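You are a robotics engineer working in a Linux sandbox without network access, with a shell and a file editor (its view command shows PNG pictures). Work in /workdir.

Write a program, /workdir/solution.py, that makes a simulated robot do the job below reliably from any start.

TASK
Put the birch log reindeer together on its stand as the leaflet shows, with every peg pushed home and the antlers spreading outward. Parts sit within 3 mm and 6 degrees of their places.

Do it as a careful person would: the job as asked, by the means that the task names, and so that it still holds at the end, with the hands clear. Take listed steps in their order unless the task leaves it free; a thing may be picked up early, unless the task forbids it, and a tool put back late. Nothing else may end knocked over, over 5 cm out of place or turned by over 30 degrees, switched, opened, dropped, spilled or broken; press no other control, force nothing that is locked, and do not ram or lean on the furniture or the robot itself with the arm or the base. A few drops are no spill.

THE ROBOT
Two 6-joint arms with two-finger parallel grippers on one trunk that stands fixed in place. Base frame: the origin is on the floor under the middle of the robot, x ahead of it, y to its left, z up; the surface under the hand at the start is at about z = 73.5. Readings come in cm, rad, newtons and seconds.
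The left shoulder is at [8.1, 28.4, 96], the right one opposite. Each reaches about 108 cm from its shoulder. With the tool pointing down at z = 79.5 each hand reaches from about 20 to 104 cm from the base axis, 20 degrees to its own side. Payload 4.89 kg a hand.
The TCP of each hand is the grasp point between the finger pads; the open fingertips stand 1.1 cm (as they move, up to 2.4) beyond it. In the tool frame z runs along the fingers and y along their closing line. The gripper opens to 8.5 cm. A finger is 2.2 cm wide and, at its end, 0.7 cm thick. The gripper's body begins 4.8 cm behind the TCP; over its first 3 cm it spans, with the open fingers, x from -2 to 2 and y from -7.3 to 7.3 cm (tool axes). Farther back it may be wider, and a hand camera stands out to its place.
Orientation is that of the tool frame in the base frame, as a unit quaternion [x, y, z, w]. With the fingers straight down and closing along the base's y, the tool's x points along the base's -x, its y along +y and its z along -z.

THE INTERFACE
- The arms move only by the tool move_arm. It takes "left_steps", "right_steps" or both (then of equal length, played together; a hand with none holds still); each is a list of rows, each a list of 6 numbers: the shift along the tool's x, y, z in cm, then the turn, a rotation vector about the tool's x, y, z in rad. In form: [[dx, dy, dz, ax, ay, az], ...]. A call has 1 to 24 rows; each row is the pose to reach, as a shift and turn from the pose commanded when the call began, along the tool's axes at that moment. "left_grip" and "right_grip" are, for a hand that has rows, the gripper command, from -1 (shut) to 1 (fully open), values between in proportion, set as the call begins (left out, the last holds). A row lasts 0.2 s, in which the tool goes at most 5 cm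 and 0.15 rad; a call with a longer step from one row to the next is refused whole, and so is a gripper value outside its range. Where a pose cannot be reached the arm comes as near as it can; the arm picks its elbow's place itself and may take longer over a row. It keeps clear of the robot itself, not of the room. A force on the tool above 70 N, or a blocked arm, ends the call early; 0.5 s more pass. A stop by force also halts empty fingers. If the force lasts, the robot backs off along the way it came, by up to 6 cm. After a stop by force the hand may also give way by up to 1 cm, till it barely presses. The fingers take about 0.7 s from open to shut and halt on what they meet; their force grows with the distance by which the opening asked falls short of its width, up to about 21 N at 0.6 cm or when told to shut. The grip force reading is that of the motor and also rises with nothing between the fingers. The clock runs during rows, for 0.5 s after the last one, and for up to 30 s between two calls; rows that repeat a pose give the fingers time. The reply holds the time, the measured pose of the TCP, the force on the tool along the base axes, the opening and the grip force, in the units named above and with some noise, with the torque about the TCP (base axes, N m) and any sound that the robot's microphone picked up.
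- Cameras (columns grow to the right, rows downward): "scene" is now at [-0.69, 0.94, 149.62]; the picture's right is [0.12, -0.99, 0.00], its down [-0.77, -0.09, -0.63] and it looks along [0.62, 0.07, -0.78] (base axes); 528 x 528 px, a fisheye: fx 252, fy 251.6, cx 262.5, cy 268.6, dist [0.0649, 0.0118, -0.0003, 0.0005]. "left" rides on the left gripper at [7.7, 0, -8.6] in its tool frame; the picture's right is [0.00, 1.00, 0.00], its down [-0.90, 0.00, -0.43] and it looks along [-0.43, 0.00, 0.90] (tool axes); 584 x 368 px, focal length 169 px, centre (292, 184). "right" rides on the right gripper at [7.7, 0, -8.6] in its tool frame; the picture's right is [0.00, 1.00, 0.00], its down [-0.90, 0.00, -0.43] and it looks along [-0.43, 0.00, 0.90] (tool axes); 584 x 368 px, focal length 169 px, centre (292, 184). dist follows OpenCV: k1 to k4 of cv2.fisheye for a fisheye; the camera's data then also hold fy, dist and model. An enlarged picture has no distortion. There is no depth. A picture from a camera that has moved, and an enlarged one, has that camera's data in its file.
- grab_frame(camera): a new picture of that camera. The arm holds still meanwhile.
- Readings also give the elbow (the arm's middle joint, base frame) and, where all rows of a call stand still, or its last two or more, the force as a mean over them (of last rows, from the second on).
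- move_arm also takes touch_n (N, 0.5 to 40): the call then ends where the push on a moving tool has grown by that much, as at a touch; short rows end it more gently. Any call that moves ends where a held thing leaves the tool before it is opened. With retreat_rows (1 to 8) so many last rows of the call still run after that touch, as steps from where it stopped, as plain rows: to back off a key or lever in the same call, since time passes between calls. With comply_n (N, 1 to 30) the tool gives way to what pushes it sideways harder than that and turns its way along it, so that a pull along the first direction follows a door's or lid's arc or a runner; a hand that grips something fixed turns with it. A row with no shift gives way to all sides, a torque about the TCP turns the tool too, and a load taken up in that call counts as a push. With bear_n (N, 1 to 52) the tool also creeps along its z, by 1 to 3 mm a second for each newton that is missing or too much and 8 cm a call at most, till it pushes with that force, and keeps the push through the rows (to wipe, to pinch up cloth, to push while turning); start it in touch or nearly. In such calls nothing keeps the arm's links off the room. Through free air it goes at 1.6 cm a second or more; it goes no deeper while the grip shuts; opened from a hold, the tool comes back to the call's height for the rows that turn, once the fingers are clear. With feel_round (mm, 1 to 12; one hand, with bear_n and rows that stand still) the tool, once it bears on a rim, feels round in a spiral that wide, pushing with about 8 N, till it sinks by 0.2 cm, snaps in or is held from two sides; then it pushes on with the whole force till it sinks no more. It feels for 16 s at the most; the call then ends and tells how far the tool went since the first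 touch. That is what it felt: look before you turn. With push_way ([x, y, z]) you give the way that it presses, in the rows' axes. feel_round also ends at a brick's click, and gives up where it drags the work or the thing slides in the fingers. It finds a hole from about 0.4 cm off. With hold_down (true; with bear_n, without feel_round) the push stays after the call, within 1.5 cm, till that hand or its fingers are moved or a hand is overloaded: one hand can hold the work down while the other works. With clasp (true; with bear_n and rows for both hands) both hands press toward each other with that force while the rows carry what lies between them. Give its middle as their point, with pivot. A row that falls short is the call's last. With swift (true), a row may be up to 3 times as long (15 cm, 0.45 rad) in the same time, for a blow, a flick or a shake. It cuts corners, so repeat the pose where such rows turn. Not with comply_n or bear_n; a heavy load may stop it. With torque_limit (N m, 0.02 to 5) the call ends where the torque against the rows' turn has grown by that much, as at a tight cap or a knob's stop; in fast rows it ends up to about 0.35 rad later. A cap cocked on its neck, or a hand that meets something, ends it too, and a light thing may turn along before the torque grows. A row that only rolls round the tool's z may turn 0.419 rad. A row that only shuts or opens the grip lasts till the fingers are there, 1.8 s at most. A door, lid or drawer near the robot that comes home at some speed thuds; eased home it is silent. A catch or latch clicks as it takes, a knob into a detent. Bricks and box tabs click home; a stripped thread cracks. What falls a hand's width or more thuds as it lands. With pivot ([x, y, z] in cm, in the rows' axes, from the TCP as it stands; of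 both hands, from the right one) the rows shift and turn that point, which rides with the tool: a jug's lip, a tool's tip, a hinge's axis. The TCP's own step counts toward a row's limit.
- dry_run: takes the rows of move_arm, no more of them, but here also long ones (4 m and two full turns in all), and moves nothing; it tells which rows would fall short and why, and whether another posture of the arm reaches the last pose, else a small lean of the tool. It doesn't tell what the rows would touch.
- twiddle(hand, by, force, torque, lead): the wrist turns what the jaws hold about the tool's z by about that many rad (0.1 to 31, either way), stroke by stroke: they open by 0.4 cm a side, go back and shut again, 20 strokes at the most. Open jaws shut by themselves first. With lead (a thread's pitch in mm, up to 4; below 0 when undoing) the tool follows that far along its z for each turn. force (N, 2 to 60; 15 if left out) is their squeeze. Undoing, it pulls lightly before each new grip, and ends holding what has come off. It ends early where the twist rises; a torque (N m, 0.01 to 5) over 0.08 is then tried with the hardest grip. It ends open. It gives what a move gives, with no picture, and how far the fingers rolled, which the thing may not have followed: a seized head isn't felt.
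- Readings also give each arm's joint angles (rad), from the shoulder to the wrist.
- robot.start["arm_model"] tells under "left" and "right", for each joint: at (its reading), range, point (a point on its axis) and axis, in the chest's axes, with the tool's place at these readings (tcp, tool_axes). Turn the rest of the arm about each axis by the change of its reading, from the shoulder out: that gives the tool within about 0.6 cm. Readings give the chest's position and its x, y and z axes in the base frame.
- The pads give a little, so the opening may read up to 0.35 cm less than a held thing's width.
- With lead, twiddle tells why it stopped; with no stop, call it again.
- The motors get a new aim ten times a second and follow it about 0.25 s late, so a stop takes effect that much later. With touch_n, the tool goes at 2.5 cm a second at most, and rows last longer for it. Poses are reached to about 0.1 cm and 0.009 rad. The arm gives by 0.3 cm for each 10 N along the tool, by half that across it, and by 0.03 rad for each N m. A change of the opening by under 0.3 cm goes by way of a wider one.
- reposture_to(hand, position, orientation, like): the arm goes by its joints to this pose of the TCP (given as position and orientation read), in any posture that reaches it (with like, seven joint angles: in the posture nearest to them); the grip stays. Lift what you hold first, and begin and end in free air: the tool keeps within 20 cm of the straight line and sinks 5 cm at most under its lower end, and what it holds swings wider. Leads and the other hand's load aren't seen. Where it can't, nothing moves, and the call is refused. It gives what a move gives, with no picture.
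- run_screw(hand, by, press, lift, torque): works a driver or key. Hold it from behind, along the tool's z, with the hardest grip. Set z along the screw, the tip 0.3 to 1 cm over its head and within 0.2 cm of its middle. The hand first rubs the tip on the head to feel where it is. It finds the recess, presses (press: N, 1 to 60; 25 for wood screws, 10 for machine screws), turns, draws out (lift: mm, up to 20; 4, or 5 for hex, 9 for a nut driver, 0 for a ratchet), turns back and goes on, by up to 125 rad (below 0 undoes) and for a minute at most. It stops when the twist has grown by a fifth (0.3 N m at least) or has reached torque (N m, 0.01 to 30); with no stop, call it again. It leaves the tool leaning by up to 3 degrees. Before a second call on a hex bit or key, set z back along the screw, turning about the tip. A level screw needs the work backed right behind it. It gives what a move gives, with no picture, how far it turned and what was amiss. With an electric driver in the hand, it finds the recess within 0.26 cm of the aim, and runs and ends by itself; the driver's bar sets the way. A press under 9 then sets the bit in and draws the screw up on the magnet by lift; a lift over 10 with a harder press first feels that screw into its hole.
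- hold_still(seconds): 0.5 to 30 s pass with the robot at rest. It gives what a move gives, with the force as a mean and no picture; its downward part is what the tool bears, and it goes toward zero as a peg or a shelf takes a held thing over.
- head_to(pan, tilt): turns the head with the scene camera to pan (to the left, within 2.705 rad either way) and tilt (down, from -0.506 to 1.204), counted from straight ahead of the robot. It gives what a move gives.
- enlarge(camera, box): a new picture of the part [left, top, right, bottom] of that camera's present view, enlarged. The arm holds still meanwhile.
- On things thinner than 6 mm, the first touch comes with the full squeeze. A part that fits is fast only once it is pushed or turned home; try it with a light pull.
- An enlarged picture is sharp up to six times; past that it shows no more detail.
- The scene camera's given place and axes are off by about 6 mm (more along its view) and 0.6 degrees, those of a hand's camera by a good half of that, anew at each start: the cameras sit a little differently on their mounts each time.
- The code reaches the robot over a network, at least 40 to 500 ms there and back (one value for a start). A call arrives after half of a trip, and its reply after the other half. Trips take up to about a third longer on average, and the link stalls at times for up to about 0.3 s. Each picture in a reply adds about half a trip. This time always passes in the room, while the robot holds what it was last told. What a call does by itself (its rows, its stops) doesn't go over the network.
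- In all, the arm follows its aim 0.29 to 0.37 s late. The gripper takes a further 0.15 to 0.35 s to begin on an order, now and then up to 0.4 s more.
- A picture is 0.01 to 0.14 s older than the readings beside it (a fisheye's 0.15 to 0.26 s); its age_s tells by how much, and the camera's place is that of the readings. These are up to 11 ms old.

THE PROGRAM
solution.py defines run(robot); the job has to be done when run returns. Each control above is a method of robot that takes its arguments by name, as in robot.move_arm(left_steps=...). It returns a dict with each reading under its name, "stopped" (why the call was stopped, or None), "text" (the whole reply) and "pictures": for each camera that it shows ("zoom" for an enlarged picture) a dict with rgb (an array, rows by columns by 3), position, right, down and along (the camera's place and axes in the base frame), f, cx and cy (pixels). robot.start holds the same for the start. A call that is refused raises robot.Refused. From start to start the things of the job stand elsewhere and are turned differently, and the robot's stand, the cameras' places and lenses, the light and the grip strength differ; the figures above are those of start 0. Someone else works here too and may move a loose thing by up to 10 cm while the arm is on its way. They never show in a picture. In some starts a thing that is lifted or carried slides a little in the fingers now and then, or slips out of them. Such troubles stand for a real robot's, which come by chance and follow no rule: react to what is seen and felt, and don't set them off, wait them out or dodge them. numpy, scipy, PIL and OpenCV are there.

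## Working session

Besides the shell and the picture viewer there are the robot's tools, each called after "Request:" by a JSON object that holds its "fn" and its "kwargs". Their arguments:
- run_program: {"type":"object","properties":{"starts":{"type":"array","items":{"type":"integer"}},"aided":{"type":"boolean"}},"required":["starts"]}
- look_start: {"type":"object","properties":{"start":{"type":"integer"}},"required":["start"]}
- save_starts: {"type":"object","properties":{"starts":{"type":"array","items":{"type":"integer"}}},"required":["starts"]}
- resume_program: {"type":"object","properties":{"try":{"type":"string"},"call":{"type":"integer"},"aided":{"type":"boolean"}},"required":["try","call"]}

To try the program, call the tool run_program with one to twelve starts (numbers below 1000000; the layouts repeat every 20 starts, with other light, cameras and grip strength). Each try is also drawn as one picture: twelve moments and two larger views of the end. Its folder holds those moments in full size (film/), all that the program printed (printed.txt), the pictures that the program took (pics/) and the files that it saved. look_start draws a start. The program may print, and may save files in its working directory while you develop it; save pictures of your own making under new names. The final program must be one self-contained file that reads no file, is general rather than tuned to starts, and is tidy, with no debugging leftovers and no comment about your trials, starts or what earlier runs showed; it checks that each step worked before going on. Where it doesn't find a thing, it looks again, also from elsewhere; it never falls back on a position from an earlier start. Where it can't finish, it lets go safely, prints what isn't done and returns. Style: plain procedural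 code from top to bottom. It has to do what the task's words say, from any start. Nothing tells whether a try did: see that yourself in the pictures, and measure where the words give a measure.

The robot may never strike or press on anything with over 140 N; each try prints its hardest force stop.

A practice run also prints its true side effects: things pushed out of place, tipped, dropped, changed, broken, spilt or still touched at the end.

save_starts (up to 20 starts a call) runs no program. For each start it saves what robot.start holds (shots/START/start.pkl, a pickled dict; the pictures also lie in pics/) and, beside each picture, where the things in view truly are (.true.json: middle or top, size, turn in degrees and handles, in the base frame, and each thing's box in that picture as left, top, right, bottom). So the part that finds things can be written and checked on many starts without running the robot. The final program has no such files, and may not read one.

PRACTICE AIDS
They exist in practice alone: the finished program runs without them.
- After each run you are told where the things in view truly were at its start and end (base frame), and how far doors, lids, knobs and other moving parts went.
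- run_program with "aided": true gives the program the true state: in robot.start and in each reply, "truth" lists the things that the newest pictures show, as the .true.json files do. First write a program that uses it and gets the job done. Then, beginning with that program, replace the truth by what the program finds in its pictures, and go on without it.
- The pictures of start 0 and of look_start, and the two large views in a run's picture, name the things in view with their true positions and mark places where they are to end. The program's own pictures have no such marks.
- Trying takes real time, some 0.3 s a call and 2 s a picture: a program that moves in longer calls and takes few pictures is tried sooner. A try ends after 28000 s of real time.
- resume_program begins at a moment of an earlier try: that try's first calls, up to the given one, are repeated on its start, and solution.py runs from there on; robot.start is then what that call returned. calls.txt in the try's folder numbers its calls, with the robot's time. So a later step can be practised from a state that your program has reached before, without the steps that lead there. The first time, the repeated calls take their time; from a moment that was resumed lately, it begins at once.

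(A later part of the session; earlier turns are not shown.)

Request:
{"fn": "run_program", "kwargs": {"starts": [101,102,103,104,105,106,107,108,109,110,111,112], "aided": false}}

```text
start 101: the program ran to its end; ended at 848 s after 476 calls; force stops 0; side effects: none; picture: runs/033_start101/film.png
truly, at the start (base frame, cm): birch leg middle [49.5, -17.5, 79.0], turned -90.0 degrees; birch leg middle [49.5, -22.5, 79.0], turned -90.0 degrees; birch leg middle [49.5, -27.5, 79.0], turned -90.0 degrees; birch leg middle [49.5, -32.5, 79.0], turned -90.0 degrees; birch log body middle [46.2, 32.3, 77.4], turned -156.0 degrees; reindeer neck middle [28.4, -29.2, 76.6], turned 141.0 degrees; birch log head middle [51.8, 16.6, 76.0], turned -16.0 degrees; antler middle [33.4, -25.5, 78.3], turned 90.0 degrees; antler middle [37.7, -30.5, 78.3], turned -90.0 degrees; reindeer nose middle [35.6, 31.2, 76.7], turned 90.0 degrees; big lime striped ribbon spool middle [79.8, -59.0, 76.8], turned -90.0 degrees; leaflet middle [67.9, 0.0, 87.7], turned -90.0 degrees; oval log stand middle [42.5, 0.0, 75.4], turned -90.0 degrees; reindeer project board middle [49.3, 0.0, 75.6], turned -90.0 degrees
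truly, at the end (base frame, cm): birch leg middle [43.7, 4.0, 79.4], turned -90.0 degrees; birch leg middle [43.7, -4.0, 79.4], turned -90.0 degrees; birch leg middle [41.4, 4.0, 79.4], turned -90.0 degrees; birch leg middle [41.4, -4.0, 79.4], turned -74.0 degrees; birch log body middle [42.6, -0.4, 85.4], turned -90.0 degrees; reindeer neck middle [42.6, 4.2, 87.8], turned 180.0 degrees; birch log head middle [42.6, 4.7, 90.6], turned -90.0 degrees; antler middle [39.7, 3.1, 94.8], turned 90.0 degrees; antler middle [45.4, 3.2, 94.8], turned -90.0 degrees; reindeer nose middle [42.6, 7.9, 90.3], turned 74.0 degrees
The reindeer is complete.

start 102: the program ran to its end; ended at 821 s after 487 calls; force stops 0; side effects: none; picture: runs/033_start102/film.png
truly, at the start (base frame, cm): birch leg middle [54.6, -22.5, 79.0], turned -90.0 degrees; birch leg middle [54.6, -27.5, 79.0], turned -90.0 degrees; birch leg middle [54.6, -32.5, 79.0], turned -90.0 degrees; birch leg middle [54.6, -37.5, 79.0], turned -90.0 degrees; birch log body middle [40.6, 37.0, 77.4], turned 52.0 degrees; reindeer neck middle [44.8, -23.8, 76.6], turned -21.0 degrees; birch log head middle [34.4, -8.9, 76.0], turned -5.0 degrees; antler middle [38.4, -30.5, 78.3], turned 90.0 degrees; antler middle [42.7, -35.5, 78.3], turned -90.0 degrees; leaflet middle [72.9, -5.0, 87.7], turned -90.0 degrees; reindeer project board middle [54.3, -5.0, 75.6], turned -90.0 degrees; oval log stand middle [47.5, -5.0, 75.4], turned -90.0 degrees
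truly, at the end (base frame, cm): birch leg middle [48.7, -1.0, 79.4], turned -89.0 degrees; birch leg middle [48.7, -9.0, 79.4], turned -88.0 degrees; birch leg middle [46.4, -1.0, 79.4], turned -89.0 degrees; birch leg middle [46.3, -9.0, 79.4], turned -89.0 degrees; birch log body middle [47.5, -5.4, 85.4], turned -90.0 degrees; reindeer neck middle [47.5, -0.8, 87.8], turned 90.0 degrees; birch log head middle [47.5, -0.3, 90.6], turned -90.0 degrees; antler middle [44.7, -1.9, 94.8], turned 90.0 degrees; antler middle [50.4, -1.9, 94.8], turned -90.0 degrees; reindeer nose middle [47.5, 2.9, 90.3], turned 29.0 degrees
The reindeer is complete.

start 103: the program ran to its end; ended at 714 s after 512 calls; force stops 0; side effects: none; picture: runs/033_start103/film.png
truly, at the start (base frame, cm): birch leg middle [54.5, -22.5, 79.0], turned -90.0 degrees; birch leg middle [54.5, -27.5, 79.0], turned -90.0 degrees; birch leg middle [54.5, -32.5, 79.0], turned -90.0 degrees; birch leg middle [54.5, -37.5, 79.0], turned -90.0 degrees; birch log body middle [31.9, 29.4, 77.4], turned 106.0 degrees; reindeer neck middle [60.5, -42.8, 76.6], turned -151.0 degrees; birch log head middle [29.7, 15.6, 76.0], turned 153.0 degrees; antler middle [38.4, -30.5, 78.3], turned 90.0 degrees; antler middle [42.7, -35.5, 78.3], turned -90.0 degrees; reindeer nose middle [40.6, 26.2, 76.7], turned 90.0 degrees; leaflet middle [72.9, -5.0, 87.7], turned -90.0 degrees; big lime striped ribbon spool middle [84.8, -64.0, 76.8], turned -90.0 degrees; oval log stand middle [47.5, -5.0, 75.4], turned -90.0 degrees; reindeer project board middle [54.3, -5.0, 75.6], turned -90.0 degrees
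truly, at the end (base frame, cm): birch leg middle [48.7, -1.0, 79.4], turned -89.0 degrees; birch leg middle [48.7, -9.0, 79.4], turned -90.0 degrees; birch leg middle [46.4, -1.0, 79.4], turned -91.0 degrees; birch leg middle [46.4, -9.0, 79.4], turned -89.0 degrees; birch log body middle [47.6, -5.4, 85.4], turned -90.0 degrees; reindeer neck middle [47.6, -0.8, 87.8], turned -89.0 degrees; birch log head middle [47.6, -0.3, 90.6], turned -89.0 degrees; antler middle [44.8, -1.9, 94.8], turned 91.0 degrees; antler middle [50.5, -1.9, 94.8], turned -89.0 degrees; reindeer nose middle [47.6, 2.9, 90.3], turned 102.0 degrees
The reindeer is complete.

start 104: the program ran to its end; ended at 715 s after 494 calls; force stops 0; side effects: none; picture: runs/033_start104/film.png
truly, at the start (base frame, cm): birch leg middle [49.5, -12.5, 79.0], turned -90.0 degrees; birch leg middle [49.5, -17.5, 79.0], turned -90.0 degrees; birch leg middle [49.5, -22.5, 79.0], turned -90.0 degrees; birch leg middle [49.5, -27.5, 79.0], turned -90.0 degrees; birch log body middle [46.2, 40.4, 77.4], turned -91.0 degrees; reindeer neck middle [59.0, -29.6, 76.6], turned 179.0 degrees; birch log head middle [27.5, 17.9, 76.0], turned -164.0 degrees; antler middle [33.4, -20.5, 78.3], turned 90.0 degrees; antler middle [37.7, -25.5, 78.3], turned -90.0 degrees; reindeer nose middle [35.6, 36.2, 76.7], turned 90.0 degrees; leaflet middle [67.9, 5.0, 87.7], turned -90.0 degrees; oval log stand middle [42.6, 5.0, 75.4], turned -90.0 degrees; reindeer project board middle [49.3, 5.0, 75.6], turned -90.0 degrees; big lime striped ribbon spool middle [79.8, -54.0, 76.8], turned -90.0 degrees
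truly, at the end (base frame, cm): birch leg middle [43.7, 8.9, 79.4], turned -89.0 degrees; birch leg middle [43.7, 0.9, 79.4], turned -89.0 degrees; birch leg middle [41.4, 8.9, 79.4], turned -89.0 degrees; birch leg middle [41.4, 0.9, 79.4], turned -90.0 degrees; birch log body middle [42.6, 4.5, 85.4], turned -90.0 degrees; reindeer neck middle [42.6, 9.1, 87.8], turned 180.0 degrees; birch log head middle [42.6, 9.6, 90.6], turned -90.0 degrees; antler middle [39.7, 8.0, 94.8], turned 90.0 degrees; antler middle [45.4, 8.0, 94.8], turned -90.0 degrees; reindeer nose middle [42.6, 12.8, 90.3], turned 24.0 degrees
The reindeer is complete.

start 105: the program ran to its end; ended at 654 s after 469 calls; force stops 0; side effects: none; picture: runs/033_start105/film.png
truly, at the start (base frame, cm): birch leg middle [54.5, -12.5, 79.0], turned -90.0 degrees; birch leg middle [54.5, -17.5, 79.0], turned -90.0 degrees; birch leg middle [54.5, -22.5, 79.0], turned -90.0 degrees; birch leg middle [54.5, -27.5, 79.0], turned -90.0 degrees; birch log body middle [52.0, 24.9, 77.4], turned -14.0 degrees; reindeer neck middle [43.9, -8.3, 76.6], turned 91.0 degrees; birch log head middle [35.8, -6.2, 76.0], turned 28.0 degrees; antler middle [38.4, -20.5, 78.3], turned 90.0 degrees; antler middle [42.7, -25.5, 78.3], turned -90.0 degrees; reindeer nose middle [40.6, 36.2, 76.7], turned 90.0 degrees; leaflet middle [72.9, 5.0, 87.7], turned -90.0 degrees; oval log stand middle [47.6, 5.0, 75.4], turned -90.0 degrees; reindeer project board middle [54.3, 5.0, 75.6], turned -90.0 degrees
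truly, at the end (base frame, cm): birch leg middle [48.7, 9.0, 79.4], turned -89.0 degrees; birch leg middle [48.7, 1.0, 79.4], turned -66.0 degrees; birch leg middle [46.4, 9.0, 79.4], turned -90.0 degrees; birch leg middle [46.4, 1.0, 79.4], turned -90.0 degrees; birch log body middle [47.5, 4.6, 85.4], turned -90.0 degrees; reindeer neck middle [47.5, 9.3, 87.8], turned 90.0 degrees; birch log head middle [47.5, 9.8, 90.6], turned -91.0 degrees; antler middle [44.6, 8.2, 94.8], turned 89.0 degrees; antler middle [50.3, 8.1, 94.8], turned -91.0 degrees; reindeer nose middle [47.5, 13.0, 90.3], turned 121.0 degrees
The reindeer is complete.

start 106: the program ran to its end; ended at 699 s after 498 calls; force stops 0; side effects: none; picture: runs/033_start106/film.png
truly, at the start (base frame, cm): birch leg middle [49.5, -12.5, 79.0], turned -90.0 degrees; birch leg middle [49.5, -17.5, 79.0], turned -90.0 degrees; birch leg middle [49.5, -22.5, 79.0], turned -90.0 degrees; birch leg middle [49.5, -27.5, 79.0], turned -90.0 degrees; birch log body middle [53.1, 34.6, 77.4], turned 121.0 degrees; reindeer neck middle [31.0, 17.9, 76.6], turned 127.0 degrees; birch log head middle [28.3, -3.9, 76.0], turned 166.0 degrees; antler middle [33.4, -20.5, 78.3], turned 90.0 degrees; antler middle [37.7, -25.5, 78.3], turned -90.0 degrees; leaflet middle [67.9, 5.0, 87.7], turned -90.0 degrees; reindeer project board middle [49.3, 5.0, 75.6], turned -90.0 degrees; oval log stand middle [42.6, 5.0, 75.4], turned -90.0 degrees; big lime striped ribbon spool middle [79.8, -54.0, 76.8], turned -90.0 degrees
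truly, at the end (base frame, cm): birch leg middle [43.7, 8.9, 79.4], turned -105.0 degrees; birch leg middle [43.7, 0.9, 79.4], turned -91.0 degrees; birch leg middle [41.4, 8.9, 79.4], turned -73.0 degrees; birch leg middle [41.4, 0.9, 79.4], turned -91.0 degrees; birch log body middle [42.5, 4.5, 85.4], turned -90.0 degrees; reindeer neck middle [42.5, 9.2, 87.8], turned 0.0 degrees; birch log head middle [42.5, 9.6, 90.6], turned -90.0 degrees; antler middle [39.7, 8.0, 94.8], turned 90.0 degrees; antler middle [45.4, 8.0, 94.8], turned -90.0 degrees; reindeer nose middle [42.5, 12.9, 90.3], turned 161.0 degrees
The reindeer is complete.

start 107: the program ran to its end; ended at 1587 s after 800 calls; force stops 0; side effects: none; picture: runs/033_start107/film.png
truly, at the start (base frame, cm): birch leg middle [49.5, -7.5, 79.0], turned -90.0 degrees; birch leg middle [49.5, -12.5, 79.0], turned -90.0 degrees; birch leg middle [49.5, -17.5, 79.0], turned -90.0 degrees; birch leg middle [49.5, -22.5, 79.0], turned -90.0 degrees; birch log body middle [54.1, 39.4, 77.4], turned 118.0 degrees; reindeer neck middle [51.0, -27.1, 76.6], turned -80.0 degrees; birch log head middle [38.3, 34.0, 76.0], turned 86.0 degrees; antler middle [33.4, -15.5, 78.3], turned 90.0 degrees; antler middle [37.7, -20.5, 78.3], turned -90.0 degrees; leaflet middle [67.9, 10.0, 87.7], turned -90.0 degrees; reindeer project board middle [49.3, 10.0, 75.6], turned -90.0 degrees; oval log stand middle [42.6, 10.0, 75.4], turned -90.0 degrees
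truly, at the end (base frame, cm): birch leg middle [43.7, 6.0, 79.4], turned -36.0 degrees; birch leg middle [41.4, 14.0, 79.4], turned -146.0 degrees; birch leg middle [41.4, 6.0, 79.4], turned -88.0 degrees; birch log body middle [42.6, 9.7, 85.4], turned -90.0 degrees; reindeer neck middle [42.6, 14.3, 87.8], turned -180.0 degrees; birch log head middle [42.6, 14.8, 90.6], turned -90.0 degrees; antler middle [39.8, 13.1, 94.8], turned 91.0 degrees; antler middle [45.5, 13.2, 94.8], turned -90.0 degrees; reindeer nose middle [42.6, 18.0, 90.3], turned 169.0 degrees
Setback: the leg 2 has left the fingers.
After that, the right hand did not get to its place: stopped in row 1 (right hand): the held thing left the tool; the commanded pose is now the measured one.
Setback: the neck is not where it was.
The neck is no longer home.
The reindeer is complete.

start 108: the program ran to its end; ended at 627 s after 466 calls; force stops 0; side effects: none; picture: runs/033_start108/film.png
truly, at the start (base frame, cm): birch leg middle [49.5, -12.5, 79.0], turned -90.0 degrees; birch leg middle [49.5, -17.5, 79.0], turned -90.0 degrees; birch leg middle [49.5, -22.5, 79.0], turned -90.0 degrees; birch leg middle [49.5, -27.5, 79.0], turned -90.0 degrees; birch log body middle [35.5, 25.0, 77.4], turned -65.0 degrees; reindeer neck middle [27.0, -13.2, 76.6], turned 124.0 degrees; birch log head middle [29.3, 7.2, 76.0], turned -15.0 degrees; antler middle [33.4, -20.5, 78.3], turned 90.0 degrees; antler middle [37.7, -25.5, 78.3], turned -90.0 degrees; reindeer nose middle [35.6, 36.2, 76.7], turned 90.0 degrees; leaflet middle [67.9, 5.0, 87.7], turned -90.0 degrees; big lime striped ribbon spool middle [79.8, -54.0, 76.8], turned -90.0 degrees; reindeer project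 board middle [49.3, 5.0, 75.6], turned -90.0 degrees; oval log stand middle [42.6, 5.0, 75.4], turned -90.0 degrees
truly, at the end (base frame, cm): birch leg middle [43.7, 9.0, 79.4], turned -89.0 degrees; birch leg middle [43.7, 1.0, 79.4], turned -63.0 degrees; birch leg middle [41.4, 9.0, 79.4], turned -89.0 degrees; birch leg middle [41.4, 1.0, 79.4], turned -90.0 degrees; birch log body middle [42.5, 4.6, 85.4], turned -90.0 degrees; reindeer neck middle [42.6, 9.3, 87.8], turned 180.0 degrees; birch log head middle [42.6, 9.7, 90.6], turned -90.0 degrees; antler middle [39.8, 8.1, 94.8], turned 90.0 degrees; antler middle [45.5, 8.1, 94.8], turned -90.0 degrees; reindeer nose middle [42.6, 13.0, 90.3], turned 104.0 degrees
The reindeer is complete.

start 109: the program ran to its end; ended at 1060 s after 713 calls; force stops 0; side effects: none; picture: runs/033_start109/film.png
truly, at the start (base frame, cm): birch leg middle [49.5, -17.5, 79.0], turned -90.0 degrees; birch leg middle [49.5, -22.5, 79.0], turned -90.0 degrees; birch leg middle [49.5, -27.5, 79.0], turned -90.0 degrees; birch leg middle [49.5, -32.5, 79.0], turned -90.0 degrees; birch log body middle [54.8, 30.6, 77.4], turned -33.0 degrees; reindeer neck middle [45.8, -21.2, 76.6], turned 88.0 degrees; birch log head middle [26.4, -2.5, 76.0], turned 67.0 degrees; antler middle [33.4, -25.5, 78.3], turned 90.0 degrees; antler middle [37.7, -30.5, 78.3], turned -90.0 degrees; leaflet middle [67.9, 0.0, 87.7], turned -90.0 degrees; reindeer project board middle [49.3, 0.0, 75.6], turned -90.0 degrees; oval log stand middle [42.5, 0.0, 75.4], turned -90.0 degrees; big lime striped ribbon spool middle [79.8, -59.0, 76.8], turned -90.0 degrees
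truly, at the end (base frame, cm): birch leg middle [43.6, 4.0, 79.4], turned -91.0 degrees; birch leg middle [43.7, -4.0, 79.4], turned -91.0 degrees; birch leg middle [41.3, 4.0, 79.4], turned -90.0 degrees; birch leg middle [41.4, -4.0, 79.4], turned -89.0 degrees; birch log body middle [42.5, -0.4, 85.4], turned -90.0 degrees; reindeer neck middle [42.5, 4.3, 87.8], turned 90.0 degrees; birch log head middle [42.5, 4.8, 90.6], turned -90.0 degrees; antler middle [39.7, 3.2, 94.8], turned 90.0 degrees; antler middle [45.3, 3.2, 94.8], turned -90.0 degrees; reindeer nose middle [42.5, 8.0, 90.3], turned 29.0 degrees
Setback: the body has left the fingers.
Setback: the body has left the fingers.
Setback: the body has left the fingers.
The reindeer is complete.

start 110: the program ran to its end; ended at 797 s after 568 calls; force stops 0; side effects: none; picture: runs/033_start110/film.png
truly, at the start (base frame, cm): birch leg middle [49.5, -7.5, 79.0], turned -90.0 degrees; birch leg middle [49.5, -12.5, 79.0], turned -90.0 degrees; birch leg middle [49.5, -17.5, 79.0], turned -90.0 degrees; birch leg middle [49.5, -22.5, 79.0], turned -90.0 degrees; birch log body middle [48.4, 42.1, 77.4], turned 153.0 degrees; reindeer neck middle [39.8, -16.1, 76.6], turned 8.0 degrees; birch log head middle [32.2, 6.9, 76.0], turned 84.0 degrees; antler middle [33.4, -15.5, 78.3], turned 90.0 degrees; antler middle [37.7, -20.5, 78.3], turned -90.0 degrees; leaflet middle [67.9, 10.0, 87.7], turned -90.0 degrees; reindeer project board middle [49.3, 10.0, 75.6], turned -90.0 degrees; oval log stand middle [42.6, 10.0, 75.4], turned -90.0 degrees
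truly, at the end (base frame, cm): birch leg middle [43.7, 14.0, 79.4], turned -89.0 degrees; birch leg middle [43.6, 6.0, 79.4], turned -91.0 degrees; birch leg middle [41.4, 14.0, 79.4], turned -80.0 degrees; birch leg middle [41.3, 6.0, 79.4], turned -89.0 degrees; birch log body middle [42.5, 9.6, 85.4], turned -91.0 degrees; reindeer neck middle [42.6, 14.3, 87.8], turned 89.0 degrees; birch log head middle [42.6, 14.8, 90.6], turned -89.0 degrees; antler middle [39.8, 13.1, 94.8], turned 91.0 degrees; antler middle [45.5, 13.2, 94.8], turned -89.0 degrees; reindeer nose middle [42.5, 18.0, 90.3], turned 163.0 degrees
The reindeer is complete.

start 111: the program ran to its end; ended at 780 s after 522 calls; force stops 0; side effects: none; picture: runs/033_start111/film.png
truly, at the start (base frame, cm): birch leg middle [54.5, -22.5, 79.0], turned -90.0 degrees; birch leg middle [54.5, -27.5, 79.0], turned -90.0 degrees; birch leg middle [54.5, -32.5, 79.0], turned -90.0 degrees; birch leg middle [54.5, -37.5, 79.0], turned -90.0 degrees; birch log body middle [52.6, 9.8, 77.4], turned 163.0 degrees; reindeer neck middle [42.4, -43.2, 76.6], turned 98.0 degrees; birch log head middle [30.4, 23.9, 76.0], turned 88.0 degrees; antler middle [38.4, -30.5, 78.3], turned 90.0 degrees; antler middle [42.7, -35.5, 78.3], turned -90.0 degrees; reindeer nose middle [40.6, 26.2, 76.7], turned 90.0 degrees; leaflet middle [72.9, -5.0, 87.7], turned -90.0 degrees; oval log stand middle [47.5, -5.0, 75.4], turned -90.0 degrees; reindeer project board middle [54.3, -5.0, 75.6], turned -90.0 degrees
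truly, at the end (base frame, cm): birch leg middle [48.7, -1.0, 79.4], turned -91.0 degrees; birch leg middle [48.7, -9.0, 79.4], turned -91.0 degrees; birch leg middle [46.4, -1.0, 79.4], turned -90.0 degrees; birch leg middle [46.4, -9.0, 79.4], turned -90.0 degrees; birch log body middle [47.6, -5.4, 85.4], turned -90.0 degrees; reindeer neck middle [47.5, -0.7, 87.8], turned 180.0 degrees; birch log head middle [47.6, -0.2, 90.6], turned -90.0 degrees; antler middle [44.7, -1.8, 94.8], turned 90.0 degrees; antler middle [50.4, -1.8, 94.8], turned -90.0 degrees; reindeer nose middle [47.6, 3.0, 90.3], turned 129.0 degrees
The reindeer is complete.

start 112: the program ran to its end; ended at 695 s after 497 calls; force stops 0; side effects: none; picture: runs/033_start112/film.png
truly, at the start (base frame, cm): birch leg middle [54.5, -22.5, 79.0], turned -90.0 degrees; birch leg middle [54.5, -27.5, 79.0], turned -90.0 degrees; birch leg middle [54.5, -32.5, 79.0], turned -90.0 degrees; birch leg middle [54.5, -37.5, 79.0], turned -90.0 degrees; birch log body middle [30.4, 25.2, 77.4], turned -104.0 degrees; reindeer neck middle [42.5, -23.6, 76.6], turned -80.0 degrees; birch log head middle [31.6, 11.9, 76.0], turned 110.0 degrees; antler middle [38.4, -30.5, 78.3], turned 90.0 degrees; antler middle [42.7, -35.5, 78.3], turned -90.0 degrees; reindeer nose middle [40.6, 26.2, 76.7], turned 90.0 degrees; leaflet middle [72.9, -5.0, 87.7], turned -90.0 degrees; oval log stand middle [47.5, -5.0, 75.4], turned -90.0 degrees; reindeer project board middle [54.3, -5.0, 75.6], turned -90.0 degrees; big lime striped ribbon spool middle [84.8, -64.0, 76.8], turned -90.0 degrees
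truly, at the end (base frame, cm): birch leg middle [48.7, -1.0, 79.4], turned -90.0 degrees; birch leg middle [48.7, -9.0, 79.4], turned -90.0 degrees; birch leg middle [46.4, -1.0, 79.4], turned -91.0 degrees; birch leg middle [46.5, -9.0, 79.4], turned -89.0 degrees; birch log body middle [47.6, -5.3, 85.4], turned -90.0 degrees; reindeer neck middle [47.6, -0.7, 87.8], turned -91.0 degrees; birch log head middle [47.6, -0.2, 90.6], turned -91.0 degrees; antler middle [44.7, -1.8, 94.8], turned 89.0 degrees; antler middle [50.4, -1.8, 94.8], turned -91.0 degrees; reindeer nose middle [47.6, 3.0, 90.3], turned 131.0 degrees
The reindeer is complete.
```

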